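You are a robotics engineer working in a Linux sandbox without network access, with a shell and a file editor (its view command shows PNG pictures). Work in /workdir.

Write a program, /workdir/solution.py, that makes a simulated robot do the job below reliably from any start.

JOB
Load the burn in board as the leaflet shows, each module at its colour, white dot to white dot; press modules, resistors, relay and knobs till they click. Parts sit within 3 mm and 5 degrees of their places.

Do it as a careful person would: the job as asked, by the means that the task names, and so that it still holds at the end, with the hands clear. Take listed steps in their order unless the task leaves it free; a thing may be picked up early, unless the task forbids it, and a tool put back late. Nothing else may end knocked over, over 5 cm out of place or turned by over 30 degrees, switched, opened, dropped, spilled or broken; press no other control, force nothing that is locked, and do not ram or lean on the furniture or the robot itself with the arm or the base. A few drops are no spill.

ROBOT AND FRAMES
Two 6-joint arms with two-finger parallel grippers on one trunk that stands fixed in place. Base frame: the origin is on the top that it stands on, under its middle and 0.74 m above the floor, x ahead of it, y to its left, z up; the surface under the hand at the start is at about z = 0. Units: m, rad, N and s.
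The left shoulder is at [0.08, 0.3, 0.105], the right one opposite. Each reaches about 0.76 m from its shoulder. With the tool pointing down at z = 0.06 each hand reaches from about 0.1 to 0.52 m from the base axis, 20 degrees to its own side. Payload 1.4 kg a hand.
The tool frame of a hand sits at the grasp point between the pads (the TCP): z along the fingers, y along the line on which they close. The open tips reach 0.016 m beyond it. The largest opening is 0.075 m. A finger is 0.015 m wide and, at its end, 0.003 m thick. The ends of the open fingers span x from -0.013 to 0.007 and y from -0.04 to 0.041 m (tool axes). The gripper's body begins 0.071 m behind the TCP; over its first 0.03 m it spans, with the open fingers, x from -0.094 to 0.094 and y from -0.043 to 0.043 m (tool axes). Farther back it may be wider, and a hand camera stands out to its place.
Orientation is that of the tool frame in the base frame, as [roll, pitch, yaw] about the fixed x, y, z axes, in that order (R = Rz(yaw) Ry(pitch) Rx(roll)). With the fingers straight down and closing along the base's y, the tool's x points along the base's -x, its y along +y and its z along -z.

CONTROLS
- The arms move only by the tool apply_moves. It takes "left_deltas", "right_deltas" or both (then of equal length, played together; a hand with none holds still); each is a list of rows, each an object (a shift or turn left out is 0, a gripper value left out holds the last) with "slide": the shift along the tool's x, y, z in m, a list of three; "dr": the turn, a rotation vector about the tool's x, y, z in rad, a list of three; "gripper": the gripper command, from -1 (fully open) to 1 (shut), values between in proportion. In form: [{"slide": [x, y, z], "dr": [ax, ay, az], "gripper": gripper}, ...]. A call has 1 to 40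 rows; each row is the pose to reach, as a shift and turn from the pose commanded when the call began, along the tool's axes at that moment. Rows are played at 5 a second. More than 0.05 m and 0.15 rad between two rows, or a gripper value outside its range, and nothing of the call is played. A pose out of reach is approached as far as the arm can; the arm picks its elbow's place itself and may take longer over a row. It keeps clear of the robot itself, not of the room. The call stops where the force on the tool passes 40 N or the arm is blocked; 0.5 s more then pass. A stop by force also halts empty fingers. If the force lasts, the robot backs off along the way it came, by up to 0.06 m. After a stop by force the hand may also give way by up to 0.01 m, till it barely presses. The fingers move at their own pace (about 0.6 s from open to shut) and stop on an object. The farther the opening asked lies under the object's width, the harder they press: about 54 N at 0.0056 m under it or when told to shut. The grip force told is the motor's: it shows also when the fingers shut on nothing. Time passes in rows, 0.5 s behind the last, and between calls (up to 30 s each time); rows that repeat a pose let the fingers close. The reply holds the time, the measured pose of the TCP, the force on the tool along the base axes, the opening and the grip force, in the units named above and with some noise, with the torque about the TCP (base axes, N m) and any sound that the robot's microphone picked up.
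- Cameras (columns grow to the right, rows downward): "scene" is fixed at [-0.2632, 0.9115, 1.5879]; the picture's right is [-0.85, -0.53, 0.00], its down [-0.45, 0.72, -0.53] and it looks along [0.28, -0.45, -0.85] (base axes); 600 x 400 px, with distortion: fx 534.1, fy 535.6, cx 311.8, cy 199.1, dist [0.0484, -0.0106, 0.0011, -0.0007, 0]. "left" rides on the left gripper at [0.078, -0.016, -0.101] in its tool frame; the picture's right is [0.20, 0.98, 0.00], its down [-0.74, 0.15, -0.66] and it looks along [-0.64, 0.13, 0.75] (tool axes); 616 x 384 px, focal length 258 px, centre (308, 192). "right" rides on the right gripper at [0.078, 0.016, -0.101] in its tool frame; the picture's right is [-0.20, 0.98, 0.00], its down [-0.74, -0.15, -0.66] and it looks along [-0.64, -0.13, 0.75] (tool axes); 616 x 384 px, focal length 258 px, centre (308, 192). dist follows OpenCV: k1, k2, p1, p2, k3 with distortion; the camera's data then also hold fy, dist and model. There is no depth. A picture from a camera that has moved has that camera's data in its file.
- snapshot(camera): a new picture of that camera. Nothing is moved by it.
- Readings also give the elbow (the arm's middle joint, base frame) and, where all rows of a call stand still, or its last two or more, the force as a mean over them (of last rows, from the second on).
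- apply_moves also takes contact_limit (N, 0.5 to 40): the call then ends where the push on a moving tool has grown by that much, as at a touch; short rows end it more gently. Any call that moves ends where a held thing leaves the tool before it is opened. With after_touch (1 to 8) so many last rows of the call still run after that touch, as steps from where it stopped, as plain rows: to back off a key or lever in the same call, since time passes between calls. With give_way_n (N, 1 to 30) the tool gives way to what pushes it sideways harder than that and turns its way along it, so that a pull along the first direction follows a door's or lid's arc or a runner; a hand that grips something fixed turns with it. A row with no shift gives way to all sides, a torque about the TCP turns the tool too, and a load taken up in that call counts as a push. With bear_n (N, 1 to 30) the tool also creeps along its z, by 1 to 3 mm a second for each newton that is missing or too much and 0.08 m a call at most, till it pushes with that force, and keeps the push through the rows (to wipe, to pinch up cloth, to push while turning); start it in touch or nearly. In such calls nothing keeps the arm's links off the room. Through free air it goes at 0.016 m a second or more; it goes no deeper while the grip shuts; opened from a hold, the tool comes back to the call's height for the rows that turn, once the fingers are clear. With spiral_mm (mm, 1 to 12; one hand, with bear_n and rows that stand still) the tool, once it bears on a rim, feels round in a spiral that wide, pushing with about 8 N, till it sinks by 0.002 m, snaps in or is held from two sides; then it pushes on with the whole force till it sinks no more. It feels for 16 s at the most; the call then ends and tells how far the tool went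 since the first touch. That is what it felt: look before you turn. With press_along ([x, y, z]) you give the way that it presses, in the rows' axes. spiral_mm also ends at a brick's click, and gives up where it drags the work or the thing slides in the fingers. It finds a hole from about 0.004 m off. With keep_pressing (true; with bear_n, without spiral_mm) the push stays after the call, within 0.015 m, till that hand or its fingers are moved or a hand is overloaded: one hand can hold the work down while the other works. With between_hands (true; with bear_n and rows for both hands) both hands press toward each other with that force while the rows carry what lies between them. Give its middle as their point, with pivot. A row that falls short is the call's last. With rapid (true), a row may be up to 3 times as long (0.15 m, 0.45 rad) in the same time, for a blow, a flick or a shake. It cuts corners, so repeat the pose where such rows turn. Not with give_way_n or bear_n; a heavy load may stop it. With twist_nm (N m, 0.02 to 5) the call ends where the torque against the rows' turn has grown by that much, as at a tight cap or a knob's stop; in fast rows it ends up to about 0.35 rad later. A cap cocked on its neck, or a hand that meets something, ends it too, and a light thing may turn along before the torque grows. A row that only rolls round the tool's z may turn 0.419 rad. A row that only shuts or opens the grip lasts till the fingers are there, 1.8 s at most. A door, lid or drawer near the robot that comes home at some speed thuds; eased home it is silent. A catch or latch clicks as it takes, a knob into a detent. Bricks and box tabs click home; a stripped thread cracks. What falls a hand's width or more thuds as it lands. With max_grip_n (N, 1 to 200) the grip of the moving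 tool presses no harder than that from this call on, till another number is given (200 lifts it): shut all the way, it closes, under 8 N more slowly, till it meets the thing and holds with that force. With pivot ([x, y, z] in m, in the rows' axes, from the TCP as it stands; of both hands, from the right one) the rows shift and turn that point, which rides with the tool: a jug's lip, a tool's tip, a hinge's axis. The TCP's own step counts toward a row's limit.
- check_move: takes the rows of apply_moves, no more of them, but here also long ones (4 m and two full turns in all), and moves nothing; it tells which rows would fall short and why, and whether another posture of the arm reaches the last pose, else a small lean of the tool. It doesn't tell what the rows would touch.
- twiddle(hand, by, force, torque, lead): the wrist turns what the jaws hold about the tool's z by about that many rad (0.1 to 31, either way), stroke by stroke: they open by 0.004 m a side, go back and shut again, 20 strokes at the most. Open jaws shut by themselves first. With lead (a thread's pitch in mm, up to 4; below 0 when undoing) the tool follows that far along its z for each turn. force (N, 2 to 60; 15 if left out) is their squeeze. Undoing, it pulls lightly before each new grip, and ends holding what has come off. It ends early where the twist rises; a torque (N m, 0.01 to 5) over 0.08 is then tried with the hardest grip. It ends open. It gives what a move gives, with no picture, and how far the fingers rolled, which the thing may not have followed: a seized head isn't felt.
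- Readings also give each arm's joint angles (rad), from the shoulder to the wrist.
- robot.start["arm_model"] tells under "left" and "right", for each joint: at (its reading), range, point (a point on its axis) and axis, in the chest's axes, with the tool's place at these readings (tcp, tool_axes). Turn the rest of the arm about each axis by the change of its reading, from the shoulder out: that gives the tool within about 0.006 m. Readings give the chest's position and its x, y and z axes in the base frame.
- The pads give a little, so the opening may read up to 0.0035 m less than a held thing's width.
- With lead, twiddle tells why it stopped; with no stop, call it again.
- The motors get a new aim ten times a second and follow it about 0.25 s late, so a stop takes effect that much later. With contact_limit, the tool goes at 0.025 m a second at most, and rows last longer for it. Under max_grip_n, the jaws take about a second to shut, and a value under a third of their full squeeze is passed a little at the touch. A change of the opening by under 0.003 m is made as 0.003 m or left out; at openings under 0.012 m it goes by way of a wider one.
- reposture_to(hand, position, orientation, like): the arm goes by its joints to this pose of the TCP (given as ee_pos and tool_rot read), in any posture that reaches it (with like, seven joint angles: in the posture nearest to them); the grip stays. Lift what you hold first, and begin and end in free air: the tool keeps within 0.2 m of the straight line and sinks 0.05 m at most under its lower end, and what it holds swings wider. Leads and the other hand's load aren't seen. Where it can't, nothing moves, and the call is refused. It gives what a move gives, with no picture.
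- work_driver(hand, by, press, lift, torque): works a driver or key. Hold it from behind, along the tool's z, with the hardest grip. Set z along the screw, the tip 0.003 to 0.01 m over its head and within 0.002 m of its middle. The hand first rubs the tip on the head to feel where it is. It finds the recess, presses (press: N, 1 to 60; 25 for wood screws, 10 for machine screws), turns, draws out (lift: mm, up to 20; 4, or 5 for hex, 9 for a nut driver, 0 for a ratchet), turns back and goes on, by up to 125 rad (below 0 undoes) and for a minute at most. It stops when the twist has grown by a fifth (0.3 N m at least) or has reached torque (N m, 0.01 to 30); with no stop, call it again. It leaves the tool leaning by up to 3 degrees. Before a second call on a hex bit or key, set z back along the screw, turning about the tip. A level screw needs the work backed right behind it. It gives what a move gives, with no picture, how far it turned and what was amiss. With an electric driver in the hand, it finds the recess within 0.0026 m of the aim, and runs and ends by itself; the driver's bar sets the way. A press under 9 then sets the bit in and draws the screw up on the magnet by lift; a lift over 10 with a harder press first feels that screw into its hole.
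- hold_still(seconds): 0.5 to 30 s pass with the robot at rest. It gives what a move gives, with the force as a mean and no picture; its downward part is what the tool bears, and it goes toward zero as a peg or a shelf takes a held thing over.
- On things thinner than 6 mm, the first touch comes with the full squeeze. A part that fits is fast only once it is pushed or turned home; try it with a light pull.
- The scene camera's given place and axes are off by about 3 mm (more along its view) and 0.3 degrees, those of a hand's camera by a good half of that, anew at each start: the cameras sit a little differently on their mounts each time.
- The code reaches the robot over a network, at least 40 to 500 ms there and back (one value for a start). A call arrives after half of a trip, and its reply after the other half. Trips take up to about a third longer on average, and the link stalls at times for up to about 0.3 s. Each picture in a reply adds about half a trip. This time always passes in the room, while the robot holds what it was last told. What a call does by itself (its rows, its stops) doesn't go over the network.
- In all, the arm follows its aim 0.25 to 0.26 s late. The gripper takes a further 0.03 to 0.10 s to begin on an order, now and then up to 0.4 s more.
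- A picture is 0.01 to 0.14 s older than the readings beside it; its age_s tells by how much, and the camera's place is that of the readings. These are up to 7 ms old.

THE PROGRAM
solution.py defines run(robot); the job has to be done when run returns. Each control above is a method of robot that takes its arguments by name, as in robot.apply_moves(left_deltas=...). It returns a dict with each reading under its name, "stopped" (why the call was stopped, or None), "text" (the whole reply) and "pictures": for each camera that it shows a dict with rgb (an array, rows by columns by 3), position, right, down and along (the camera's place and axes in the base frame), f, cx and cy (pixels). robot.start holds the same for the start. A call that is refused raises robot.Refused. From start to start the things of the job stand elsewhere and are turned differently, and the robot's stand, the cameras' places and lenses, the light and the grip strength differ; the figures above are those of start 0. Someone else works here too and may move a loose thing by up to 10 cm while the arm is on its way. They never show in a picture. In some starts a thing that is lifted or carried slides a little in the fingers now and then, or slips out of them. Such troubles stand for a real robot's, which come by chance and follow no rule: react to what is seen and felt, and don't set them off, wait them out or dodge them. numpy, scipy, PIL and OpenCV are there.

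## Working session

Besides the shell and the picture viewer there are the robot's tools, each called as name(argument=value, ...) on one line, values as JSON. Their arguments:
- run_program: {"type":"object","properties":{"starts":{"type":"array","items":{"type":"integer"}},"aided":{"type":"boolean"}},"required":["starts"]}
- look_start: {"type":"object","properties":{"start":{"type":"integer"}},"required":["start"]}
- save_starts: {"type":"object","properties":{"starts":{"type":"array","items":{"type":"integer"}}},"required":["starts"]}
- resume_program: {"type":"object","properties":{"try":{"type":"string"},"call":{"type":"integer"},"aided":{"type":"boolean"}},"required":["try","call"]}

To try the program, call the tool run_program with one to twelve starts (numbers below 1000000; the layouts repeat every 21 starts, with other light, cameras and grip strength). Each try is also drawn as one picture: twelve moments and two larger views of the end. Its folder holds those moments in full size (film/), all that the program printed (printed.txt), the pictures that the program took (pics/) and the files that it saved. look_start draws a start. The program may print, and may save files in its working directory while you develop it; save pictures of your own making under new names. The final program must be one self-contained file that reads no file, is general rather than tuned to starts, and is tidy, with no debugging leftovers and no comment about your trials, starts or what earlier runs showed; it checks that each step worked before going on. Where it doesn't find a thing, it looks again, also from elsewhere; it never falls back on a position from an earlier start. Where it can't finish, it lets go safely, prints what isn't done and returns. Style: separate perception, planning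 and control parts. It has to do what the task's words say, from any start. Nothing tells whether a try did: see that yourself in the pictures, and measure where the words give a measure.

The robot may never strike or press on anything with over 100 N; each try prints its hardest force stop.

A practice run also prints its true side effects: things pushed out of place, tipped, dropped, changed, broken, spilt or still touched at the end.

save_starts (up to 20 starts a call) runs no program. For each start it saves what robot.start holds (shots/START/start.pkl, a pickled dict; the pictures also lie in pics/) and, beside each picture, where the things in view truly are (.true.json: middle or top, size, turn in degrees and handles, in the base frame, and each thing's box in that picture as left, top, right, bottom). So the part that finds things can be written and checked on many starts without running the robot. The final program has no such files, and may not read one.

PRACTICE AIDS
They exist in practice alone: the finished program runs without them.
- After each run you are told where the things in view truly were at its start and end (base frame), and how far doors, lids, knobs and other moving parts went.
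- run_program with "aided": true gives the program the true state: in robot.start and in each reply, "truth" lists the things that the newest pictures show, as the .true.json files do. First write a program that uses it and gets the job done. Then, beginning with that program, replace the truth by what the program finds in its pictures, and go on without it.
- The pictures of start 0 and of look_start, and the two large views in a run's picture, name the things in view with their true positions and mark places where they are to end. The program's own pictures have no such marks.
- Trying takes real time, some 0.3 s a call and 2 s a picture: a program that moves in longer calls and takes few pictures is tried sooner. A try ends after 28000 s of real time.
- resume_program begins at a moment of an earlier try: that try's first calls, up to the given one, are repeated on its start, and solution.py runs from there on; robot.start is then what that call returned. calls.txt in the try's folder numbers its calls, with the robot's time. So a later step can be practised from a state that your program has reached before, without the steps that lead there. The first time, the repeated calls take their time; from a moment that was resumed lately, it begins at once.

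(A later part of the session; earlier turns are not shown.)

```bash
cd /workdir; cat src/p7_grips.py; cat src/p8_arm.py
```

```text
# ======================================================================================
# Planning: grips, and setting parts down to take them anew
# ======================================================================================

HOVER, SEAT_HOVER = 32 * MM, 14 * MM
DEPTHS = np.r_[-10:-2:1.5, -1.5:9.1:1] * MM
# Room round a hand that takes or leaves a part, as for routes, each with the gap beside the part and a price.
GRADES = (((8, 1.5, 14, 3.5), 7 * MM, 0.0), ((4, 1.5, 10, 3), 5.5 * MM, 0.3), ((2, 1, 6, 2), 4 * MM, 1.0))
RELEASE_GAP = 3 * MM
LEAN = 10 * DEG


class Grips:
    """The ways to hold a kind of part: tool poses in its frame, one row a direction and one column a depth."""

    def __init__(self, kind):
        sink = kind is SINK
        axes = (1,) if sink or kind is KNOB else (0, 1) if kind in MODULES else (0, 1, 2)
        tilts = np.arange(-30, 31, 5) if sink else np.arange(0, 360, 5)
        offsets = mm(0, -30, 30, -60, 60) if sink else mm(0)
        frames, widths = [], []
        for axis, sign, tilt, offset in itertools.product(axes, (1, -1), tilts, offsets):
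            closing, ahead = sign * np.eye(3)[axis], -np.eye(3)[0 if axis == 2 else 2]
            frames.append(pose(np.c_[np.cross(closing, ahead), closing, ahead], (offset, 0, 0)) @ turn(1, tilt * DEG))
            widths.append(2 * kind.half[axis])
        self.kind, self.widths = kind, np.array(widths)
        self.poses = np.array(frames)[:, None] @ pose(None, np.outer(DEPTHS - FINGER_TIP, UP))
        pad = apply(self.poses, mm(*itertools.product(np.arange(-5, 6, 2), [0], np.arange(-13.5, 14, 1))))
        top = np.array([1, 1, 3.5 * MM if kind in MODULES else 1])
        cover = ((np.abs(pad) < kind.half) & (pad < top)).all(-1).sum(-1) * 2.0
        self.costs = np.where(cover >= 32, 30 / np.maximum(cover, 1) + ramp(cover, 48, 32), np.inf)
        self.costs += np.abs(np.array(frames)[:, :1, 3]) / (40 * MM)

    def off_the_floor(self, T, floor=0.0):
        """Which grips keep the hand above the part's lowest corner, and that much higher, when it lies at T."""
        up = T[2, :3]
        ends, rest = (points[ConvexHull(points).vertices] for points in hand_points("left", 40))
        rise, base = up @ self.poses[..., :3, :3], self.poses[..., :3, 3] @ up + np.abs(up) @ self.kind.half
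        mirrored = rest * (1, -1, 1)
        return ((base + (rise @ ends.T).min(-1) > floor + 1.7 * MM)
                & (base + (rise @ np.vstack([rest, mirrored]).T).min(-1) > 3.6 * MM))


grips_of = lru_cache(maxsize=None)(Grips)


@dataclass
class Transfer:
    """One arm takes a part that lies at source and brings it to target.

    onset and grip are the tool's poses in the part's frame before and after the fingers have closed.
    """
    hand: str
    onset: np.ndarray
    grip: np.ndarray
    width: float
    opening: float
    source: np.ndarray
    target: np.ndarray
    final: bool
    cost: float


def free_spots(terrain, count=14, least=30 * MM):
    """Level places on the bench with room round them, spread over where the arms reach well."""
    coarse = terrain.heights[::5, ::5]
    level = (cv2.morphologyEx(coarse, cv2.MORPH_GRADIENT, np.ones((3, 3))) < 0.5 * MM) & (coarse < MAT_TOP + MM)
    room = cv2.distanceTransform(level.astype(np.uint8), cv2.DIST_L2, 5) * 5 * MM
    points = np.concatenate([np.moveaxis(np.indices(coarse.shape), 0, -1) * 5 * MM + terrain.CORNER, coarse[..., None]], -1)
    reach = np.array([np.linalg.norm(points[..., :2] - ARM_BASE[hand][:2], axis=-1) for hand in HANDS])
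    good = (room > least) & (points[..., 0] > 0.15) & (np.abs(points[..., 1]) < 0.42) & (np.abs(reach - 0.34) < 0.11).any(0)
    points, worth = points[good], (np.minimum(room, 0.08) + 0.04 * (reach.max(0) < 0.45))[good]
    spots = []
    while len(spots) < count and len(worth) and worth.max() > 0:
        spots.append(points[worth.argmax()])
        worth = worth * ramp(np.linalg.norm(points - spots[-1], axis=1), 0.04, 0.12)
    return spots


def spare_places(ground, kind, faces):
    """Poses at the free spots in which a part lies clear of everything, one row for each of these ways up."""
    yaws = np.arange(0, 360, 30) * DEG
    spots = [resting(kind, faces, spot, spot[2], yaws) for spot in free_spots(ground)]
    places = np.reshape(spots, (len(spots), len(faces), len(yaws), 4, 4)).swapaxes(0, 1).reshape(len(faces), -1, 4, 4)
    outline = apply(places, part_points(kind))
    support = outline[..., 2].min(-1)
    flat = (ground.height(outline, 12).max(-1) < support + MM) & (ground.height(outline).min(-1) > support - MM)
    return places[:, flat.all(0)]


def same_side_up(T):
    return FACES_UP[[np.argmax(FACES_UP[:, 2, :3] @ T[2, :3])]]


class TransferPlanner:
    """Finds the cheapest chain of up to four transfers that brings a part to one of its goal poses.

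    The places are the part's pose, the goals and poses at free spots. A table holds the price of each
    grip of each arm at each place; the room round the hand is checked only for chains that look best.
    """

    def __init__(self, arms, terrains, kind, source, goals):
        self.arms, self.terrains, self.kind, self.grips = [arms[hand] for hand in HANDS], terrains, kind, grips_of(kind)
        self.source, self.places, self.prices = source, goals, self.first_prices(goals, pressing=True)
        self.at_goal = np.arange(len(goals))
        self.at_source = self.add_places(source @ turn(2, heading(source[2])) @ kind.same_use if kind is KNOB else source[None])
        self.leaning = self.tipped = np.zeros(0, int)
        self.gaps, self.skews = {}, {}

    def add_places(self, places):
        """Adds places to the table and gives their numbers."""
        self.places = np.concatenate([self.places, places])
        self.prices = np.concatenate([self.prices, self.first_prices(places)])
        return np.arange(len(self.places) - len(places), len(self.places))

    def first_prices(self, places, pressing=False):
        """Prices by posture alone, for each place, arm, direction and depth."""
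        grips, prices, cleared = self.grips, [], {}
        floor = self.kind.entry if pressing and self.kind not in (SINK, KNOB) else 0.0
        for T in places:
            key = tuple(T[2, :3].round(3))
            if key not in cleared:
                cleared[key] = grips.off_the_floor(T, floor) & np.isfinite(grips.costs)
            prices.append(np.where(cleared[key], 0, np.inf))
        prices = np.array(prices, np.float32).reshape(-1, 1, *grips.costs.shape).repeat(2, axis=1)
        place, direction = np.nonzero(np.isfinite(prices[:, 0]).any(-1))
        tools = places[place] @ grips.poses[direction, len(DEPTHS) // 2]
        tilt = np.arccos(np.clip(-tools[:, 2, 2], -1, 1)) / DEG
        tilt_price = np.where(tilt < 42, np.square(tilt / 37) + 3 * ramp(tilt, 20, 42), np.inf) if pressing else np.square(tilt / 100)
        above = shift(z=self.kind.entry + SEAT_HOVER if pressing else HOVER) @ tools
        for k, arm in enumerate(self.arms):
            angles = arm.calibration.angles(tools)
            room = np.minimum(joint_room(angles), joint_room(arm.calibration.angles(above)) + 0.02)
            clearance = body_room(arm.hand, angles)
            price = tilt_price + 0.4 * ramp(room, 0.2, 0.03) + ramp(clearance, 30 * MM, 0) + 0.8 * arm.calibration.dislike(angles)
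            price += 0.02 * np.nan_to_num(np.abs(angles[:, 5])) + 0.15 * ramp(np.nan_to_num(effort(angles - arm.angles)), 0.2, 0.5)
            prices[place, k, direction] += np.where((room > 0.035) & (clearance > MM), price, np.inf)[:, None]
        return prices

    def add_spots(self):
        """Adds poses at the free spots; a part that is stood up may also be left leaning, to tip the rest itself."""
        wanted = same_side_up(self.places[self.at_goal[0]])[0]
        up, wanted_up = same_side_up(self.places[self.at_source[0]])[0, 2, :3], wanted[2, :3]
        faces = [wanted] + [face for face in FACES_UP if face[2, :3] @ wanted_up < 0.9 and (face[2, :3] @ up > 0.9 or up @ wanted_up < -0.9)]
        leaning = abs(up @ wanted_up) < 0.1
        if leaning:
            faces.append(wanted @ from_vector(np.r_[0, 0, 0, np.cross(up, wanted_up) * LEAN]))
        places = spare_places(self.terrains[None], self.kind, np.array(faces))
        added = [self.add_places(row) for row in places]
        if leaning:
            self.leaning, self.tipped = added[-1], added[0]

    def add_skews(self):
        """Adds grips that come a little askew at the source and turn the part their way as they close."""
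        sources, closing = self.places[self.at_source], self.grips.poses[:, 0, :3, 1]
        up = same_side_up(sources[0])[0, 2, :3]
        rolls = [0 * up] + [side * 12 * DEG * axis for axis in np.eye(3) if axis @ up == 0 for side in (-1, 1)]
        for yaw, roll in itertools.product((0,) if self.kind is KNOB else np.arange(-28, 29, 14) * DEG, rolls):
            skew = yaw * up + roll
            if skew.any():
                added = self.add_places(sources @ from_vector(np.r_[0, 0, 0, skew]))
                self.prices[added] += np.where(np.abs(closing @ skew) < 0.01, 3 * np.linalg.norm(skew), np.inf)[:, None]
                self.at_source = np.r_[self.at_source, added]
                self.skews.update({place: skew for place in added})

    def check(self, place, k, direction):
        """Adds the price of tight room to all depths of a grip; gives whether that was done before."""
        if (place, k, direction) in self.gaps:
            return True
        arm, width = self.arms[k], self.grips.widths[direction]
        tools = self.places[place] @ self.grips.poses[direction]
        angles = arm.calibration.angles(tools)
        extra, gaps = np.full(len(DEPTHS), np.inf), np.zeros(len(DEPTHS))
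        for room, beside, price in GRADES:
            open_ones = np.isfinite(self.prices[place, k, direction]) & np.isinf(extra)
            if place in self.at_goal:
                beside, room = RELEASE_GAP, (min(room[0], 4), *room[1:])
            beside += 18 * MM * np.linalg.norm(self.skews.get(place, 0))
            if open_ones.any():
                outfit = Outfit(arm.calibration, min(width + 2 * beside, WIDEST))
                open_ones[open_ones] = outfit.clears(self.terrains[arm.hand], angles[open_ones], room, tools[open_ones])
                extra[open_ones], gaps[open_ones] = price, beside
        self.prices[place, k, direction] += extra
        self.gaps[place, k, direction] = gaps
        return False

    def cheapest(self):
        """The price of the best chain by the present table, and its transfers as (from, to, arm, direction, depth)."""
        prices = self.prices.reshape(len(self.places), -1)
        holding = 1 + np.tile(self.grips.costs.ravel(), 2).astype(np.float32)
        used = np.flatnonzero(np.isfinite(holding) & np.isfinite(prices).any(0))
        prices, holding = prices[:, used], holding[used]
        reached = np.full(len(self.places), np.inf, np.float32)
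        reached[self.at_source] = 0
        best, steps = (np.inf, []), []
        for _ in range(4):
            live = np.flatnonzero(np.isfinite(reached))
            if not len(live) or not len(used) or reached.min() + 1 > best[0]:
                break
            taking = reached[live, None] + prices[live]
            leaving = taking.min(0) + holding + prices
            reached, left_at = leaving.min(1), np.arange(len(leaving))
            better = reached[self.leaning] < reached[self.tipped] + 0.3
            left_at[self.tipped[better]] = self.leaning[better]
            reached = reached[left_at]
            reached[self.leaning] = np.inf
            steps.append((live[taking.argmin(0)], leaving.argmin(1), left_at))
            end = self.at_goal[reached[self.at_goal].argmin()]
            if reached[end] < best[0]:
                best = (reached[end], [])
                for origins, choices, left_at in steps[::-1]:
                    end = left_at[end]
                    grip = choices[end]
                    best[1].insert(0, (origins[grip], end, *np.unravel_index(used[grip], self.prices.shape[1:])))
                    end = origins[grip]
            reached[self.at_goal] = reached[self.at_source] = np.inf
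        return best

    def solve(self):
        for _ in range(400):
            cost, chain_of = self.cheapest()
            visits = [(place, k, direction) for a, b, k, direction, _ in chain_of for place in (a, b)]
            if all([self.check(*visit) for visit in visits]):
                return cost, chain_of
            for place, k, _ in visits:
                for direction in np.flatnonzero(np.isfinite(self.prices[place, k]).any(-1)):
                    self.check(place, k, direction)
        return np.inf, []

    def first_transfer(self):
        """The transfer to begin with, or None."""
        cost, chain_of = self.solve()
        if cost > 2.7:
            self.add_spots()
            cost, chain_of = self.solve()
        if cost > 8:
            self.add_skews()
            cost, chain_of = self.solve()
        if not chain_of:
            return None
        start, end, k, direction, depth = chain_of[0]
        width, grip = self.grips.widths[direction], self.grips.poses[direction, depth]
        askew = inverse(self.source) @ self.places[start]
        own = askew @ from_vector(np.r_[0, 0, 0, -self.skews.get(start, 0 * UP)])
        self.chain = chain_of  # DEV
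        return Transfer(HANDS[k], askew @ grip, own @ grip, width, min(width + 2 * self.gaps[start, k, direction][depth], WIDEST),
                        self.source, self.places[end] @ inverse(own), len(chain_of) == 1, cost)


def pressing_pose(arms, terrains, point):
    """The hand and the tool pose with which shut fingertips press best on a point, or None twice."""
    tilts, ways, rolls = np.meshgrid(np.arange(0, 36, 5), np.arange(0, 360, 30), np.arange(0, 360, 30))
    tilts, ways, rolls = (angles.ravel() * DEG for angles in (tilts, ways, rolls))
    tools = pose(None, point) @ turn(2, ways) @ turn(1, tilts) @ turn(2, rolls) @ DOWN @ shift(z=-14.4 * MM)
    prices = []
    for hand in HANDS:
        angles = arms[hand].calibration.angles(tools)
        good = Outfit(arms[hand].calibration, 0.0).clears(terrains[hand], angles, ROOMY, tools)
        good &= joint_room(arms[hand].calibration.angles(shift(z=HOVER) @ tools)) > 0.03
        prices.append(np.where(good, tilts + 0.3 * ramp(joint_room(angles), 0.2, 0) + 0.02 * np.abs(angles[:, 5]), np.inf))
    k, best = np.unravel_index(np.argmin(prices), np.shape(prices))
    return (HANDS[k], tools[best]) if np.isfinite(prices[k][best]) else (None, None)


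# ======================================================================================
# Control: one arm
# ======================================================================================

PRESS_FORCES = (12, 18, 24, 29, 34)
SOUNDS = {"snap": 1, "click": 1, "pop": -1}


class Trouble(Exception):
    """A step did not go as planned."""
    weight = 1


class Stuck(Trouble):
    """Nothing can be done for a seat as things stand."""
    weight = 3


class Slip(Trouble):
    """A move has ended since the held part left the fingers."""


def read_pose(reply, hand):
    return pose(Rotation.from_euler("xyz", reply[hand + "_tool_rot"]).as_matrix(), reply[hand + "_ee_pos"])


class Arm:
    """Moves one arm through its joints, making up for their friction and their softness."""

    STIFFNESS = np.array([80.0, 80, 80, 10, 10, 10])
    JERK = np.array([2.0, 3, 3, 2.5, 2.5, 2.5]) * 1e-3
    BACKLASH = 3e-3

    def __init__(self, robot, hand):
        self.robot, self.hand = robot, hand
        self.calibration = Calibration(hand)
        self.friction = np.array([6.5, 17, 16, 12.5, 13, 10.5]) * 1e-3
        self.sag = np.array([0, -2, -3, 0, 0, 0]) * 1e-3
        self.angles = joint_angles(hand, read_pose(robot.start, hand))
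        self.sense = np.zeros(6)
        self.command, self.astray, self.partner = self.angles, True, None
        self.mounts = []
        self.mount, self.gain = CAMERA_MOUNT[hand], np.ones(3)
        self.clicks = 0
        self.read(robot.start)

    @property
    def tool(self):
        return self.calibration.tool(self.angles, self.sense)

    def read(self, reply, by_way_of=()):
        self.reading = read_pose(reply, self.hand)
        for angles in [*by_way_of, joint_angles(self.hand, self.reading)]:
            self.sense = np.clip(self.sense + (angles - self.angles) / self.BACKLASH, -1, 1)
            self.angles = angles
        self.opening = reply[self.hand + "_opening"]
        self.clicks += sum(SOUNDS.get(word, 0) for word in re.findall(r"\w+", str(reply.get("heard"))))

    def snapshot(self):
        """A picture from the hand's camera."""
        picture = self.robot.snapshot(camera=self.hand)["pictures"][self.hand]
        told = camera_pose(picture)
        self.mounts.append(to_vector(inverse(self.reading @ CAMERA_MOUNT[self.hand]) @ told))
        given = CAMERA_MOUNT[self.hand] @ from_vector(np.median(self.mounts, axis=0))
        return HandView(picture, self, joint_angles(self.hand, told @ inverse(given)))

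    def take_command(self):
        """Sets the commanded pose to the present one, so that it is known exactly."""
        reading = chain(self.hand, np.clip(self.angles, JOINT_LOW + 0.02, JOINT_HIGH - 0.02))[0]
        try:
            self.read(self.robot.reposture_to(hand=self.hand, position=reading[:3, 3].tolist(),
                                              orientation=Rotation.from_matrix(reading[:3, :3]).as_euler("xyz").tolist()))
        except self.robot.Refused:
            return
        self.command, self.astray = joint_angles(self.hand, reading), False

    def halt(self, reply):
        """Takes note of a move that was cut short; a stop resets the commands of both arms."""
        for arm in (self, self.partner) if reply["stopped"] else (self,):
            arm.read(reply)
            arm.command, arm.astray = arm.angles.copy(), True

    def send(self, commands, opening=None, by_way_of=()):
        """Plays a row for each set of commanded joint angles."""
        commands = np.clip(commands, JOINT_LOW + 0.003, JOINT_HIGH - 0.003)
        for first in range(0, len(commands), 40):
            batch = commands[first:first + 40]
            moves = to_vector(inverse(chain(self.hand, self.command)[0]) @ chain(self.hand, batch)[0])
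            rows = [{"slide": move[:3].tolist(), "dr": move[3:].tolist()} for move in moves]
            if opening is not None:
                rows[0]["gripper"] = float(np.clip(1 - 2 * opening / WIDEST, -1, 1))
            try:
                reply = self.robot.apply_moves(**{self.hand + "_deltas": rows})
            except self.robot.Refused as refusal:
                raise Trouble(f"a move of the {self.hand} arm was refused: {refusal}")
            short = " ".join(str(value) for name, value in reply.items() if "out of reach" in name)
            if reply["stopped"] or short:
                self.halt(reply)
                self.calibration.shunned += [batch[min(int(row), len(batch)) - 1] for row in re.findall(r"row (\d+)", short)[:1]]
                if "left the tool" in str(reply["stopped"]):
                    raise Slip(f"the part has slipped from the {self.hand} hand")
                raise Trouble(f"the {self.hand} arm fell short: {reply['stopped'] or short}")
            self.read(reply, by_way_of if first + 40 >= len(commands) else ())
            self.command = batch[-1]

    def lead(self, direction):
        """How far the command has to run ahead of the joints for them to turn this way."""
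        return self.sag + self.friction * direction

    def follow(self, path, pace, opening):
        """Goes along closely spaced joint angles and eases to a stop; a pace of 1 is the fastest."""
        directions, direction = [], np.zeros(6)
        for step in np.diff(path, axis=0):
            share = np.abs(step) / max(np.abs(step).max(), 1e-9)
            direction = np.where(share > 0, np.sign(step) * np.minimum(share * 40, 1), direction)
            directions.append(direction)
        commands = path[1:] + self.lead(np.array(directions))
        commands = np.vstack([self.command, path[0] + self.lead(0.7 * directions[0]), commands])
        tools = chain(self.hand, commands)[0]
        distance, angle = gap(tools[:-1], tools[1:])
        planned = chain(self.hand, path)[0]
        travel, swing = gap(planned[:-1], planned[1:])
        slow = np.r_[0, np.maximum(travel / 0.04, swing / 0.12)] / pace
        rows = np.r_[0, np.cumsum(np.maximum(np.maximum(distance / 0.044, angle / 0.135), slow) + 1e-9)]
        braking = min(1.0, rows[-1] / 2)
        count = int(np.ceil(rows[-1] + braking))
        times = np.arange(1, count + 1) * (rows[-1] + braking) / count
        late = np.maximum(times - (rows[-1] - braking), 0)
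        marks = times - late ** 2 / (4 * braking)
        commands = np.array([np.interp(marks, rows, joint) for joint in commands.T]).T
        self.send(np.vstack([commands, commands[[-1, -1]]]), opening, path[1:-1])

    def fly(self, path, pace=1.0, opening=None):
        """Follows a route through free air."""
        if self.astray:
            self.take_command()
        self.follow(path, pace, opening)

    def glide(self, target, pace=0.4, opening=None):
        """Moves the tool straight to a pose."""
        path = tool_line(self.calibration, self.tool, target)
        if joint_room(path).min() < 0:
            raise Trouble(f"the {self.hand} arm cannot reach there")
        backlash = -self.calibration.terms[2] * np.clip((path[-1] - path[0]) / self.BACKLASH, -1, 1)
        self.follow(path + np.linspace(self.angles - path[0], backlash, len(path)), pace, opening)

    def set_fingers(self, opening):
        self.send(np.tile(self.command, (3, 1)), opening)

    def strain(self, point, force):
        """The extra command with which the arm pushes straight down at a point."""
        return point_jacobian(self.hand, self.angles, point) @ -UP * force / self.STIFFNESS

    def ease_to(self, command):
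        distance, angle = gap(*chain(self.hand, np.array([self.command, command]))[0])
        rows = 2 + int(max(distance / 0.025, angle / 0.08))
        self.send(np.vstack([np.linspace(self.command, command, rows + 1)[1:], command, command]))

    def press(self, point, rest):
        """Pushes down at a point, harder and harder until something clicks, and eases back to the command rest."""
        clicks = self.clicks
        with contextlib.suppress(Slip):
            for force in PRESS_FORCES:
                if self.clicks == clicks:
                    self.ease_to(rest + self.strain(point, force))
            self.ease_to(rest)

    def rise(self, height):
        """Lifts the tool straight up, as far as the joints allow."""
        for lift in height * np.array([1, 0.6, 0.3]):
            if joint_room(tool_line(self.calibration, self.tool, shift(z=lift) @ self.tool)).min() > 0:
                return self.glide(shift(z=lift) @ self.tool, 0.3)

    def nudge(self, change):
        """Turns some joints a little and leaves the others without strain."""
        direction = np.sign(change)
        change = change - self.calibration.terms[2] * (direction - self.sense) * np.abs(direction)
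        ahead = (self.command - self.angles - self.sag) * direction
        lead = self.sag + direction * np.maximum(self.friction, ahead)
        self.send(np.tile(self.angles + change + lead, (2, 1)))

    def settle(self, target, points, tolerance, tries=6, upward=0.5):
        """Steers until points that ride with the tool are within tolerance of where the target puts them.

        Every joint that turns jerks a little, so each step uses only those that are worth it.
        """
        weights = np.array([1, 1, upward])
        for _ in range(tries):
            tool = self.tool
            now = apply(tool, points)
            miss = (apply(target, points) - now) * weights
            twist = to_vector(target @ inverse(tool))[3:] * 0.02
            if np.linalg.norm(miss, axis=1).max() < tolerance:
                return True
            J = (point_jacobian(self.hand, self.angles, now) * weights).swapaxes(1, 2).reshape(-1, 6)
            J = np.vstack([J / len(points) ** 0.5, chain(self.hand, self.angles)[2].T * 0.02])
            wanted = np.r_[miss.ravel() / len(points) ** 0.5, twist]
            options = []
            for used in itertools.product((0, 1), repeat=6):
                change = np.linalg.solve((J * used).T @ (J * used) + np.eye(6) * 1e-4, (J * used).T @ wanted)
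                left = np.square(wanted - J @ change).sum() + np.square(J * used * self.JERK).sum()
                options.append((left, change))
            self.nudge(min(options[1:], key=lambda option: option[0])[1])
        return False
```

```bash
cd /workdir; head -270 src/p9_job.py
```

```text
# ======================================================================================
# Control: the job
# ======================================================================================

PARK = {hand: np.array([0.35 * SIDE[hand], -0.65, 2.15, 1.35, 0, 0]) for hand in HANDS}
OTHER = dict(zip(HANDS, HANDS[::-1]))
SEEK = np.vstack([[(0, 0)] * 2, circle(0, 0, 1, 6)[[0, 3, 1, 4, 2, 5]], circle(0, 0, 1.8, 6)[:, ::-1]]) * MM
FINGERTIPS = mm((0, -15, 14), (0, 15, 14))
MOST_STEPS, MOST_TROUBLES = 18, 7


class Rover:
    """Moves the arms about the bench, one at a time, and looks round with them."""

    def __init__(self, robot):
        self.arms = {hand: Arm(robot, hand) for hand in HANDS}
        for hand, arm in self.arms.items():
            arm.partner = self.arms[OTHER[hand]]
        self.scene = Scene(self.arms)
        self.lookouts = {hand: Lookouts(hand, HandView(robot.start["pictures"][hand], arm, arm.angles))
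                         for hand, arm in self.arms.items()}
        self.seats, self.lost = [], {}

    def terrains(self, *without):
        """The bench alone, and for each hand the bench with the other arm parked."""
        unseen = [] if self.scene.surveyed else [(unseen_shape(self.scene.slack), self.scene.bench)]
        ground = Terrain(self.scene.things(*without) + unseen)
        return {None: ground, **{hand: Terrain([(arm_shape(other, PARK[other]), np.eye(4))], ground) for hand, other in OTHER.items()}}

    def travel(self, arm, goal, terrain, opening=None, load=()):
        outfit = Outfit(arm.calibration, max(arm.opening, opening or 0), np.reshape(load, (-1, 3)))
        path = plan_route(terrain, outfit, arm.angles, goal)
        if path is None:
            raise Trouble(f"no clear way for the {arm.hand} arm")
        arm.fly(path, 0.8 if len(load) else 1.0, opening)

    def get_clear(self, arm):
        """Makes an arm ready to travel after a move has been cut short."""
        if arm.tool[2, 3] < 0.075:
            arm.rise(25 * MM)

    def park(self, hand):
        arm = self.arms[hand]
        if effort(arm.angles - PARK[hand]) > 0.1:
            self.travel(arm, PARK[hand], self.terrains()[hand])

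    def use(self, hand):
        self.park(OTHER[hand])
        return self.arms[hand]

    def look(self, arm):
        view = arm.snapshot()
        view.others = {OTHER[arm.hand]: self.arms[OTHER[arm.hand]].angles}
        return view

    def look_from(self, arm, worth):
        """Takes a picture from the lookout that is worth the most and can be reached; gives its number too."""
        angles, terrain, outfit = self.lookouts[arm.hand].angles, self.terrains()[arm.hand], Outfit(arm.calibration)
        worth = np.where(outfit.clears(terrain, angles, FREE), worth, 0)
        order = np.argsort(0.04 * effort(angles - arm.angles) - worth / max(worth.max(), 1e-9))
        for k in order[worth[order] > 0][:12]:
            path = None if arm.calibration.dislike(angles[k]) else plan_route(terrain, outfit, arm.angles, angles[k])
            if path is not None:
                self.use(arm.hand)
                try:
                    arm.fly(path, opening=WIDEST)
                    return self.look(arm), k
                except Trouble:
                    arm.calibration.shunned.append(angles[k])
                    self.get_clear(arm)
        return None, None

    def study_board(self, arm, wanted=4):
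        """Looks at the board from several sides, which also tells how the arm and its camera truly stand."""
        scene, lookouts = self.scene, self.lookouts[arm.hand]
        views, fits, fresh = [], [], np.ones(len(lookouts.angles))
        for _ in range(wanted + 6):
            board = planar(0.33, 0, -np.pi / 2) if scene.board is None else scene.board
            points = apply(board, BOARD.patches["green"][::12, :3])
            view, k = self.look_from(arm, np.minimum(lookouts.detail(arm.calibration, points), 1.0).sum(1) * fresh)
            if view is None:
                break
            fresh *= 1 - np.exp(-np.square((lookouts.angles - lookouts.angles[k]) * (1, 1, 1, 1, 1.5, 0.7)).sum(1))
            views.append(view)
            arm.gain, arm.mount = colour_balance(views), fit_mount(views)
            for seen in views:
                seen.renew()
            fit = None if scene.board is None else search_board(view, BOARD, inverse(view.camera) @ board, 4 if len(fits) < 2 else 2)
            if fit is None or fit.quality < 0.62 or fit.count < 300:
                fit = find_board(view, BOARD)
            if fit is not None:
                fits.append((view, fit))
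                scene.board = calibrate({hand: self.arms[hand].calibration for hand in HANDS},
                                        [sighting(*pair) for pair in scene.board_views + fits],
                                        view.camera @ fit.pose if scene.board is None else board)
                scene.bench, scene.slack = shift(*scene.board[:2, 3]), 0.0
            if len(fits) == wanted:
                break
        if len(fits) < 2:
            raise Trouble(f"the {arm.hand} camera does not find the board")
        scene.board_views += fits
        return views

    def sweep(self, arm, points, weights, views, most):
        """Adds pictures until these points of the bench show about as well as this arm can show them."""
        detail = np.minimum(self.lookouts[arm.hand].detail(arm.calibration, points), 0.8)
        for _ in range(most):
            top = TopView(self.scene, views)
            seen = np.max([top.detail(view, points) for view in views] + [np.zeros(len(points))], axis=0)
            worth = np.maximum(detail - seen, 0) ** 2 @ weights
            view, k = self.look_from(arm, worth * (worth > 0.004 * weights.sum()))
            if view is None:
                break
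            views.append(view)
            detail[np.square(self.lookouts[arm.hand].angles - view.angles).sum(1) < 0.1] = 0

    def bench_points(self):
        points = bench_grid(0.025).reshape(-1, 3)
        x, y, _ = (points - self.scene.bench[:3, 3]).T
        return points[(np.abs(y) < 0.48) & (points[:, 0] > 0.04) & (x < 0.35) & ((x < 0.22) | (np.abs(y) > 0.15))]

    def survey(self):
        """Finds the board, its seats, the leaflet, the mat and the parts."""
        scene, views = self.scene, []
        for arm in self.arms.values():
            arm.fly(joint_line(arm.angles, PARK[arm.hand]))
        for arm in self.arms.values():
            views += self.study_board(arm)
            points = self.bench_points()
            self.sweep(arm, points, np.where(points[:, 1] * SIDE[arm.hand] > -0.05, 1, 0.05), views, 7)
        for view in views:
            view.place()
        top = TopView(scene, views)
        scene.leaflet = top.best_match(LEAFLET, np.arange(-12, 13) * DEG, 0.3)
        scene.mat = top.best_match(MAT, np.arange(-90, 90, 2) * DEG, 0.3)
        if scene.leaflet is None:
            raise Trouble("the leaflet's stand is not found")
        self.seats = board_seats(scene.board_views)
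        self.collect(views)
        scene.surveyed = True
        self.lost = {kind: None for kind in KINDS if self.count(kind) < kind.count}
        self.find_lost()

    def count(self, kind):
        return sum(part.kind is kind for part in self.scene.parts)

    def collect(self, views):
        """Adds the missing parts that these pictures show."""
        scene, top = self.scene, TopView(self.scene, views)
        for kind in KINDS:
            missing = kind.count - self.count(kind)
            for part in find_parts(scene, views, kind)[:missing] if missing else []:
                if part.merit > 0.8:
                    part.pose = laid_down(scene, kind, part.pose)
                    scene.parts.append(part)
                    if kind.lettering is not None:
                        for view in top.best_views(part.pose[:3, 3] + mm((0, 0, 20), (15, 0, 5), (-15, 0, 5)), 5):
                            refit_loose(scene, view, part)

    def search(self, kind, near=None):
        """Looks for a missing part: round where it was last, then all over the bench."""
        known, points, views = self.count(kind), self.bench_points(), []
        areas = [np.ones(len(points))] * 2
        if near is not None:
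            areas.insert(0, 1.0 * (np.linalg.norm((points - near)[:, :2], axis=1) < 0.14))
        for weights in areas:
            for hand in sorted(HANDS, key=lambda hand: -SIDE[hand] * (weights @ points[:, 1])):
                self.sweep(self.arms[hand], points, weights * np.where(points[:, 1] * SIDE[hand] > -0.1, 1, 0.1), views,
                           2 if weights.min() == 0 else 6)
                if views:
                    self.collect(views)
                if self.count(kind) > known:
                    return

    def read_print(self, part):
        """Looks at the faces of a part on which its print may be, until it has been read."""
        for _ in range(3):
            faces = part.pose @ part.likely_ways() @ part.kind.lettering.frame
            if len(faces) == len(part.kind.same_use) or (faces[:, 2, 2] < -0.5).all():
                return
            worths = {hand: np.max([np.minimum(self.lookouts[hand].detail(arm.calibration, face[None, :3, 3], face[:3, 2])[:, 0], 1.3)
                                    for face in faces[faces[:, 2, 2] > -0.5]], axis=0) for hand, arm in self.arms.items()}
            hand = max(HANDS, key=lambda hand: np.sort(worths[hand])[-10])
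            view, _ = self.look_from(self.arms[hand], worths[hand] * (effort(self.lookouts[hand].angles - self.arms[hand].angles) > 0.3))
            if view is None or not is_sure(refit_loose(self.scene, view, part)):
                return

    def relocate(self, view, part):
        """Finds a part anew in a close picture; gives its pose as this arm sees it."""
        scene = self.scene
        fit = refit_loose(scene, view, part)
        if merit(fit) < 1.3:
            fit = max(fit, refit_loose(scene, view, part, 7 * MM), key=merit)
        if merit(fit) < 1.0:
            other, blockers = fit_lying(scene, view, part.kind, part.pose[:3, 3], heading(part.pose[:3, 0]), part)
            if merit(other) > merit(fit) + 0.15:
                fit, part.votes = other, print_votes(view, part.kind, other.pose, blockers)
        if is_sure(fit):
            seen = view.camera @ fit.pose
            part.pose = laid_down(scene, part.kind, seen)
            return seen
        self.forget(part, part.pose[:3, 3])
        scene.phantoms.append((part.kind, part.pose[:3, 3]))
        self.collect([view])
        raise Trouble(f"the {part.kind.name} is not where it was")

    def forget(self, part, near):
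        self.scene.parts.remove(part)
        self.lost[part.kind] = near

    def find_lost(self):
        """Looks for the parts that have gone missing, since they could be in the way."""
        while self.lost:
            kind, near = self.lost.popitem()
            if self.count(kind) < kind.count:
                self.search(kind, near)


class Job(Rover):
    """Brings the parts to their seats."""

    def __init__(self, robot):
        super().__init__(robot)
        self.in_work = self.holding = self.aim = None
        self.upset = False

    def choose(self, seat):
        """The loose parts that fit a seat: first any that lies on the board, then the one in work, then the handiest."""
        parts = [part for part in self.scene.parts if part.kind is seat.kind and not part.seated]
        parts.sort(key=lambda part: -part.pose[1, 3])
        rank = sum(peer.kind is seat.kind and peer.part is None and peer.pose[0, 3] < seat.pose[0, 3] for peer in self.seats)
        return sorted(parts, key=lambda part: (self.scene.support(part.pose[:3, 3]) <= MAT_TOP, part is not self.in_work,
                                               abs(parts.index(part) - rank)))

    def plan(self, part, seat, away_from=None, ignoring=()):
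        """The first transfer that brings a part to a seat or, with no seat, away from a point."""
        terrains = self.terrains(part, *ignoring)
        if seat is None:
            goals = spare_places(terrains[None], part.kind, same_side_up(part.pose))[0]
            goals = goals[np.linalg.norm(goals[:, :3, 3] - away_from, axis=1) > 0.13]
        else:
            goals = part.goals(self.scene.board @ seat.pose)
        return TransferPlanner(self.arms, terrains, part.kind, part.pose, goals).first_transfer() if len(goals) else None

    def advance(self, seat):
        """Brings a part one transfer nearer to a seat, or clears a neighbour that is in its way."""
        if not self.choose(seat):
            self.search(seat.kind)
        for part in self.choose(seat):
            if part.kind.lettering is not None:
                self.read_print(part)
            if self.move(part, seat):
                return
        if not any(self.clear_round(part, seat) for part in self.choose(seat)):
            for part in self.choose(seat):
                self.forget(part, part.pose[:3, 3])
            raise Stuck(f"no {seat.kind.name} is found within reach")

    def clear_round(self, part, seat):
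        """Moves a neighbour aside that keeps the hands from a part; gives whether there was one."""
        point = part.pose[:3, 3]
        others = [other for other in self.scene.parts if other is not part and not other.seated and distance_to(other, point) < 0.1]
        others.sort(key=lambda other: distance_to(other, point))
        for count in range(1, len(others) + 1):
            if self.plan(part, seat, None, others[:count]) is not None:
                return any(self.move(other, None, point) for other in others[:count][::-1])
        return False
```

```bash
cd /workdir; tail -n +271 src/p9_job.py; cat src/devwrap.py src/exp7.py
```

```text
    def move(self, part, seat, away_from=None):
        """Makes one transfer with a part; gives whether there was one to make."""
        transfer = self.plan(part, seat, away_from)
        if transfer is None:
            return False
        self.in_work = part
        for _ in range(5):
            arm, seen, reading = self.look_closely(part, transfer)
            distance, angle = gap(part.pose, transfer.source)
            if distance > 4 * MM or angle > 0.06 or np.argmax(part.votes) != reading:
                transfer = self.plan(part, seat, away_from)
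                if transfer is None:
                    raise Trouble(f"the {part.kind.name} cannot be reached")
            distance, angle = gap(arm.tool, shift(z=HOVER) @ seen @ transfer.onset)
            if transfer.hand == arm.hand and distance < 12 * MM and angle < 0.2:
                break
        else:
            raise Trouble(f"the hand does not get over the {part.kind.name}")
        self.pick(arm, part, seen, transfer)
        if transfer.final and seat is not None:
            self.insert(arm, part, seat, transfer)
        else:
            self.set_down(arm, part, transfer)
        return True

    def approach(self, arm, tool, height, terrain, opening=None, load=()):
        """Travels to this height above a tool pose."""
        self.aim = arm, arm.calibration.angles(tool)
        self.travel(arm, arm.calibration.angles(shift(z=height) @ tool), terrain, opening, load)

    def look_closely(self, part, transfer):
        """Looks at a part from just above its grip; gives the arm, the part's pose for it and the earlier reading of its print."""
        arm, reading = self.use(transfer.hand), np.argmax(part.votes)
        self.approach(arm, part.pose @ transfer.onset, HOVER, self.terrains()[arm.hand], transfer.opening)
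        return arm, self.relocate(self.look(arm), part), reading

    def pick(self, arm, part, seen, transfer):
        """Goes down round a part, closes on it and lifts it."""
        goal = seen @ transfer.onset
        top = part.pose[2, 3] + np.abs(part.pose[2, :3]) @ part.kind.half
        above = shift(z=np.clip(top + 5 * MM - apply(goal, FINGERTIPS)[:, 2].min(), 0, HOVER)) @ goal
        arm.glide(above, opening=transfer.opening)
        arm.settle(above, FINGERTIPS, 1.5 * MM, 3)
        arm.glide(goal, 0.15)
        arm.settle(goal, FINGERTIPS, 1.0 * MM, 3, upward=1.3)
        arm.set_fingers(0.0)
        if not -4.5 * MM < arm.opening - transfer.width < 2.5 * MM:
            arm.set_fingers(transfer.opening)
            raise Trouble(f"the fingers did not close on the {part.kind.name}")
        self.holding = arm, part, transfer
        arm.glide(shift(z=HOVER) @ goal, 0.3)

    def carry(self, arm, part, transfer, height):
        """Carries the held part to this height above its target."""
        self.approach(arm, transfer.target @ transfer.grip, height, self.terrains(part)[arm.hand],
                      load=apply(inverse(transfer.grip), part_points(part.kind)))

    def has_room(self, arm, part, tool):
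        """Whether the hand, with the part in it, can take this pose."""
        outfit = Outfit(arm.calibration, arm.opening + 2 * RELEASE_GAP)
        return outfit.clears(self.terrains(part)[arm.hand], arm.calibration.angles(tool[None]), GRAZING, tool[None])[0]

    def set_down(self, arm, part, transfer):
        """Leaves the held part at a free spot."""
        self.carry(arm, part, transfer, HOVER)
        view, held = self.look(arm), inverse(transfer.grip)
        fit = fit_held(view, part.kind, held)
        held = view.mount @ fit.pose if is_sure(fit) else held
        goal = transfer.target @ inverse(held)
        if not self.has_room(arm, part, goal):
            goal = transfer.target @ transfer.grip
        points = part_points(part.kind)
        lowest = min(apply(goal @ held, points)[:, 2].min(), apply(goal, hand_points(arm.hand, 20)[0])[:, 2].min() - 1.5 * MM)
        goal = shift(z=apply(transfer.target, points)[:, 2].min() - lowest - MM) @ goal
        arm.glide(goal, 0.15)
        arm.set_fingers(min(transfer.width + 12 * MM, WIDEST))
        part.pose, self.holding = laid_down(self.scene, part.kind, levelled(arm.tool @ held)), None
        arm.rise(HOVER)

    def sight(self, arm, part, held):
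        """The held part's pose in the tool's frame and the board's pose, as one picture shows them."""
        for _ in range(3):
            view = self.look(arm)
            fit = fit_held(view, part.kind, held)
            board = fit_loaded_board(self.scene, view, moved_planes(part.kind.shape.planes, fit.pose))
            if is_sure(fit) and board_is_sure(board):
                part.votes = part.votes + print_votes(view, part.kind, fit.pose)
                return view.mount @ fit.pose, view.camera @ board.pose
            arm.rise(10 * MM)
        raise Trouble(f"the {part.kind.name} in the fingers and the board do not both show")

    def line_up(self, arm, part, held, in_board, foot):
        """Steers the held part by sight to just above a pose on the board; gives its pose in the hand and the board's."""
        reading = np.argmax(part.votes)
        for _ in range(4):
            held, board = self.sight(arm, part, held)
            if np.argmax(part.votes) != reading:
                raise Trouble(f"the {part.kind.name} is the wrong way round")
            if not self.has_room(arm, part, shift(z=0.5 * MM) @ self.scene.board @ in_board @ inverse(held)):
                raise Trouble(f"the {part.kind.name} has slid too far in the fingers")
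            gate, points = shift(z=part.kind.entry + 2.5 * MM) @ board @ in_board @ inverse(held), apply(held, foot)
            far = np.linalg.norm(apply(arm.tool, points) - apply(gate, points), axis=1).max()
            if far > 2 * MM:
                arm.glide(gate, 0.2)
            arm.settle(gate, points, 0.6 * MM)
            if far < 4 * MM:
                break
        return held, board

    def insert(self, arm, part, seat, transfer):
        """Lowers the held part into its seat, trying beside the aim if it catches, presses it home and lets go."""
        kind, clicks = part.kind, arm.clicks
        held, in_board = inverse(transfer.grip), inverse(self.scene.board) @ transfer.target
        foot = apply(inverse(in_board) @ seat.pose, np.c_[rectangle(0, 0, *2 * kind.half[:2]), [-kind.half[2]] * 4])
        self.carry(arm, part, transfer, kind.entry + SEAT_HOVER)
        for aside in SEEK * (0.9 if kind is KNOB else 1.2):
            held, board = self.line_up(arm, part, held, shift(*aside) @ in_board, foot)
            place = board @ shift(*aside) @ in_board
            goal = place @ inverse(held)
            if kind.entry > 8 * MM:
                arm.glide(shift(z=kind.entry - 8 * MM) @ goal, 0.08)
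            arm.glide(goal, 0.08)
            rest = arm.command
            arm.ease_to(rest + arm.strain(place[:3, 3], 5))
            standing = (apply(arm.tool @ held, foot) - apply(place, foot))[:, 2].mean()
            if standing < 0.5 * kind.entry or arm.clicks > clicks:
                break
            arm.ease_to(rest)
            arm.glide(shift(z=kind.entry + 2.5 * MM) @ goal, 0.15)
        else:
            raise Trouble(f"the {kind.name} does not go in")
        if kind is SINK or arm.clicks > clicks:
            arm.ease_to(rest)
        else:
            arm.press(place[:3, 3], rest)
        arm.set_fingers(transfer.width + 2 * RELEASE_GAP)
        part.pose, self.holding = transfer.target, None
        if arm.clicks > clicks:
            part.seated, seat.part = True, part
        arm.rise(HOVER)
        self.confirm(arm, part, seat, arm.clicks > clicks)

    def confirm(self, arm, part, seat, clicked):
        """Takes a part as home if it has clicked or, for a heat sink, if it is seen lying on its posts."""
        home = clicked
        if not clicked:
            view, place = self.look(arm), part.pose
            board = fit_loaded_board(self.scene, view, moved_planes(part.kind.shape.planes, inverse(view.camera) @ place))
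            fit = fit_seated(self.scene, view, part, board.pose)
            seen = self.scene.board @ inverse(board.pose) @ fit.pose
            off = np.abs(apply(seen, part_points(part.kind)) - apply(place, part_points(part.kind))).max(0)
            if is_sure(fit) and off[:2].max() < 2 * MM:
                home = off[2] < 2.5 * MM if part.kind is SINK else self.tap(part, off[2])
            if is_sure(fit) and not home:
                part.pose = seen
        part.seated, seat.part = home, part if home else None
        if not home:
            raise Trouble(f"the {part.kind.name} is not home")

    def tap(self, part, raised):
        """Presses a part that stands in its seat with the shut fingertips; gives whether it clicked."""
        top = part.pose[:3, 3] + (np.abs(part.pose[2, :3]) @ part.kind.half) * UP
        hand, tool = pressing_pose(self.arms, self.terrains(part), top)
        if hand is None:
            return False
        arm = self.use(hand)
        self.approach(arm, tool, raised + 15 * MM, self.terrains()[hand], 0.0)
        view = self.look(arm)
        board = fit_loaded_board(self.scene, view, moved_planes(part.kind.shape.planes, inverse(view.camera) @ part.pose))
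        if not board_is_sure(board):
            return False
        goal, clicks = view.camera @ board.pose @ inverse(self.scene.board) @ tool, arm.clicks
        arm.glide(shift(z=raised + 3 * MM) @ goal, 0.2)
        arm.settle(shift(z=raised + 3 * MM) @ goal, mm((0, 0, 14)), MM)
        arm.glide(goal, 0.08)
        arm.press(top, arm.command)
        arm.rise(HOVER)
        return arm.clicks > clicks

    def put_aside(self, arm, part, transfer):
        """Sets the held part down at the nearest free spot, the way up that it lay."""
        terrains = self.terrains(part)
        places = spare_places(terrains[None], part.kind, same_side_up(transfer.source))[0]
        tools = places @ transfer.grip
        angles = arm.calibration.angles(tools)
        good = Outfit(arm.calibration, transfer.width + 12 * MM).clears(terrains[arm.hand], angles, TIGHT, tools)
        good &= joint_room(arm.calibration.angles(shift(z=HOVER) @ tools)) > 0.03
        prices = effort(angles[good] - arm.angles) + 3 * arm.calibration.dislike(angles[good])
        self.set_down(arm, part, replace(transfer, target=places[good][prices.argmin()] if good.any() else transfer.source))

    def recover(self):
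        """Gets the hands free and clear again after a step has gone wrong."""
        if self.aim is not None:
            arm, angles = self.aim
            arm.calibration.shunned.append(angles)
        self.aim = None
        if self.holding:
            arm, part, transfer = self.holding
            if arm.opening < transfer.width - 7 * MM:
                self.holding = None
                self.forget(part, arm.tool[:3, 3])
        for arm in self.arms.values():
            self.get_clear(arm)
        if self.holding:
            self.put_aside(*self.holding)
        self.find_lost()

    def fill(self, seat):
        """Works on a seat until its part is home or too much has gone wrong."""
        troubles = 0
        for _ in range(MOST_STEPS):
            if seat.part is not None or troubles >= MOST_TROUBLES:
                break
            try:
                if self.upset:
                    self.recover()
                self.upset, self.aim = False, None
                self.advance(seat)
            except Trouble as trouble:
                print(f"{seat.name}: {trouble}")
                self.upset, troubles = True, troubles + trouble.weight

    def let_go(self):
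        """Puts down what is still held and parks both arms."""
        for _ in range(MOST_TROUBLES):
            try:
                self.lost.clear()
                if self.upset:
                    self.recover()
                for hand in sorted(HANDS, key=lambda hand: -effort(self.arms[hand].angles - PARK[hand])):
                    self.park(hand)
                return
            except Trouble:
                self.upset = True
        print("not done: the arms are not parked")

    def load(self):
        """Fills the seats in the leaflet's order."""
        try:
            self.survey()
        except Trouble as trouble:
            print(f"not done: nothing is loaded, since {trouble}")
        for kinds in ((RESISTOR, RELAY, *MODULES), (SINK,), (KNOB,)):
            for seat in self.seats * 2:
                if seat.kind in kinds:
                    self.fill(seat)
        self.let_go()
        missing = [seat.name for seat in self.seats if seat.part is None]
        if missing:
            print("not done:", ", ".join(missing))


def run(robot):
    Job(robot).load()


# ---- development logging (not part of the final program) ----
import pickle as _pickle, time as _time, traceback as _tb, builtins as _bi
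_LOG = []; _OUT = []; _SAID = []
def _note(kind, **k): _LOG.append(dict(kind=kind, **k))
def _diag(*a): _OUT.append('%d ' % _R.n + ' '.join(str(x) for x in a))
def print(*a, **k): _diag('SAID', *a); _SAID.append(' '.join(str(x) for x in a)[:70])
class _Robot:
    def __init__(s, r): s._r = r; s.start = r.start; s.Refused = r.Refused; s.n = 0; s.t = 0; s.pics = 0
    def __getattr__(s, name):
        f = getattr(s._r, name)
        def call(**k):
            s.n += 1
            try: r = f(**k)
            except s.Refused as e:
                _diag('   REFUSED', name, e); _note('refused', name=name, args=k, text=str(e)); raise
            c = {a: b for a, b in r.items() if a not in ('pictures',)}
            c['pictures'] = {a: dict(p, rgb=cv2.imencode('.png', p['rgb'])[1]) for a, p in (r.get('pictures') or {}).items()}
            if 'left_ee_pos' in r: s.last = r
            s.pics += len(c['pictures']); s.t = r.get('time_s', s.t)
            odd = {a: b for a, b in r.items() if not a.startswith(('left_', 'right_', 'chest', 'time', 'text', 'truth', 'pictures', 'taken', 'left joints allow', 'right joints allow', 'stops so far', 'stopped in')) and b}
            if odd and odd != {'heard': 'snap'}: _diag('   call', name, str(odd)[:260])
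            _note('call', name=name, args=k, reply=c, n=s.n)
            return r
        return call
_run = run
_snapshot = Arm.snapshot
def _snap(arm):
    v = _snapshot(arm); v.n = arm.robot.n
    _note('view', n=v.n, hand=v.hand, angles=v.angles, sense=v.sense, opening=v.opening, mount=v.mount, gain=arm.gain, by=_tb.extract_stack()[-3].name, terms=arm.calibration.terms.copy())
    return v
Arm.snapshot = _snap
_send = Arm.send
def _sendlog(arm, commands, *a, **k):
    before = dict(angles=arm.angles.copy(), command=arm.command.copy(), sense=arm.sense.copy())
    try: _send(arm, commands, *a, **k)
    finally: _note('send', n=arm.robot.n, hand=arm.hand, before=before, commands=np.array(commands), angles=arm.angles.copy(), force=_R.last[arm.hand + '_ft_force'], by=_tb.extract_stack()[-2].name, tool=arm.tool, opening=arm.opening)
Arm.send = _sendlog
_FITS = []
def _watch(name):
    f = globals()[name]
    def g(*a, **k):
        r = f(*a, **k)
        v = [x for x in a if isinstance(x, View)][0]
        kind = [x.name if isinstance(x, Kind) else x.kind.name for x in a if isinstance(x, (Kind, Part))]
        _note('fit', f=name, n=v.n, what=kind and kind[0], pose=r.pose, quality=r.quality, match=r.match, count=r.count, camera=v.camera)
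        _FITS.append('%s%.2f%+.1f' % (name.split('_')[1][0], r.quality, r.match) if name != 'fit_loaded_board' else 'B%.2f/%d' % (r.quality, r.count))
        return r
    globals()[name] = g
for _n in ('refit_loose', 'fit_held', 'fit_loaded_board', 'fit_seated'): _watch(_n)
def _state(job):
    s = job.scene
    return dict(board=s.board, leaflet=s.leaflet, mat=s.mat, bench=s.bench, parts=[(p.kind.name, p.pose, p.merit, p.seated) for p in s.parts], allvotes=[p.votes for p in s.parts],
                terms={h: a.calibration.terms.copy() for h, a in job.arms.items()}, angles={h: a.angles for h, a in job.arms.items()}, shunned={h: list(a.calibration.shunned) for h, a in job.arms.items()})
_plan = Job.plan
def _planlog(job, part, seat, *a):
    t = _plan(job, part, seat, *a)
    _note('plan', n=_R.n, seat=seat and seat.name, seatpose=seat and seat.pose, transfer=t and dict(vars(t)), votes=part.votes, part=job.scene.parts.index(part), **_state(job))
    if t is None: _diag('  no plan', part.kind.name, part.pose[:3, 3].round(3))
    return t
Job.plan = _planlog
def _tilt(T): return '%.0f' % (np.arccos(np.clip(-T[2, 2], -1, 1)) / DEG)
_STAT = dict(moves=0, tries=0, taps=0, searches=0)
def _wrap(cls, name, text):
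    f = getattr(cls, name)
    def g(job, *a, **k):
        n = _R.n; r = None
        try:
            r = f(job, *a, **k); return r
        finally:
            s = text(job, r, n, *a)
            if s: _diag(s, *_FITS[-8:]); _FITS.clear()
    setattr(cls, name, g)
def _count(k): _STAT[k] += 1; return ''
_wrap(Job, 'pick', lambda j, r, n, arm, part, seen, t: _count('moves') + ' pick %s %s at %.3f %.3f %.3f tilt %s>%s w%.0f cost %.1f final %d' % (part.kind.name, arm.hand, *seen[:3, 3], _tilt(t.source @ t.grip), _tilt(t.target @ t.grip), t.width / MM, t.cost, t.final))
_wrap(Job, 'set_down', lambda j, r, n, arm, part, t: '  down at %.3f %.3f' % tuple(t.target[:2, 3]))
_wrap(Job, 'line_up', lambda j, r, n, arm, part, held, in_board, foot: _count('tries') + '  lined up' + ('' if r is None else ' held moved %.1fmm %.1fdeg, board off %.1fmm' % (gap(held, r[0])[0] / MM, gap(held, r[0])[1] / DEG, gap(j.scene.board @ in_board, r[1] @ in_board)[0] / MM)))
_wrap(Arm, 'press', lambda a, r, n, *x: '  pressed %d steps' % (_R.n - n - 1))
_wrap(Job, 'confirm', lambda j, r, n, arm, part, seat, clicked: '%s: clicked %d home %d' % (seat.name, clicked, part.seated))
_wrap(Job, 'tap', lambda j, r, n, *a: _count('taps') + '  tap %s' % r)
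_wrap(Rover, 'search', lambda j, r, n, kind, *a: _count('searches') + '  search %s -> %d' % (kind.name, j.count(kind)))
_wrap(Rover, 'survey', lambda j, r, n: _note('survey', n=_R.n, **_state(j)) or 'survey %d parts, least merit %.2f' % (len(j.scene.parts), min([p.merit for p in j.scene.parts] + [9])))
def run(robot):
    global _R
    np.set_printoptions(precision=3, suppress=True, linewidth=200)
    _R = _Robot(robot); t = _time.process_time()
    try: _run(_R)
    except Exception: _bi.print(_tb.format_exc()[-600:]); raise
    finally:
        _bi.print('calls', _R.n, 'pics', _R.pics, 'sim %.0f' % _R.t, 'cpu %.0f' % (_time.process_time() - t), _STAT, 'said', len(_SAID), _SAID[:3], _SAID[3:][-1:])
        open('diag.txt', 'w').write('\n'.join(_OUT) + '\n')
        _pickle.dump(dict(start=robot.start, log=_LOG), open('log.pkl', 'wb'))


# ---- experiment: let parts go over the board ----
_DROPS = {'resistor 2': (-20, -45, 25), 'relay 1': (-30, -40, 25), 'module 3': (15, -25, 30), 'module 6': (-20, 30, 30), 'heat sink 2': (8, 14, 10), 'knob 1': (25, -30, 20), 'knob 3': (-70, -80, 50)}
_insert0 = Job.insert
def _insert1(self, arm, part, seat, transfer):
    name = 'module %d' % (self.seats.index(seat) - 4) if seat.kind in MODULES else seat.name
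    if name in _DROPS:
        off = self.scene.board[:3, :3] @ mm(*_DROPS.pop(name))
        self.carry(arm, part, transfer, part.kind.entry + SEAT_HOVER)
        arm.glide(shift(z=off[2]) @ arm.tool)
        arm.glide(shift(*off[:2]) @ arm.tool)
        arm.set_fingers(transfer.width + 25 * MM)
        arm.set_fingers(0.0)
        raise Slip('let go for practice')
    return _insert0(self, arm, part, seat, transfer)
Job.insert = _insert1
```

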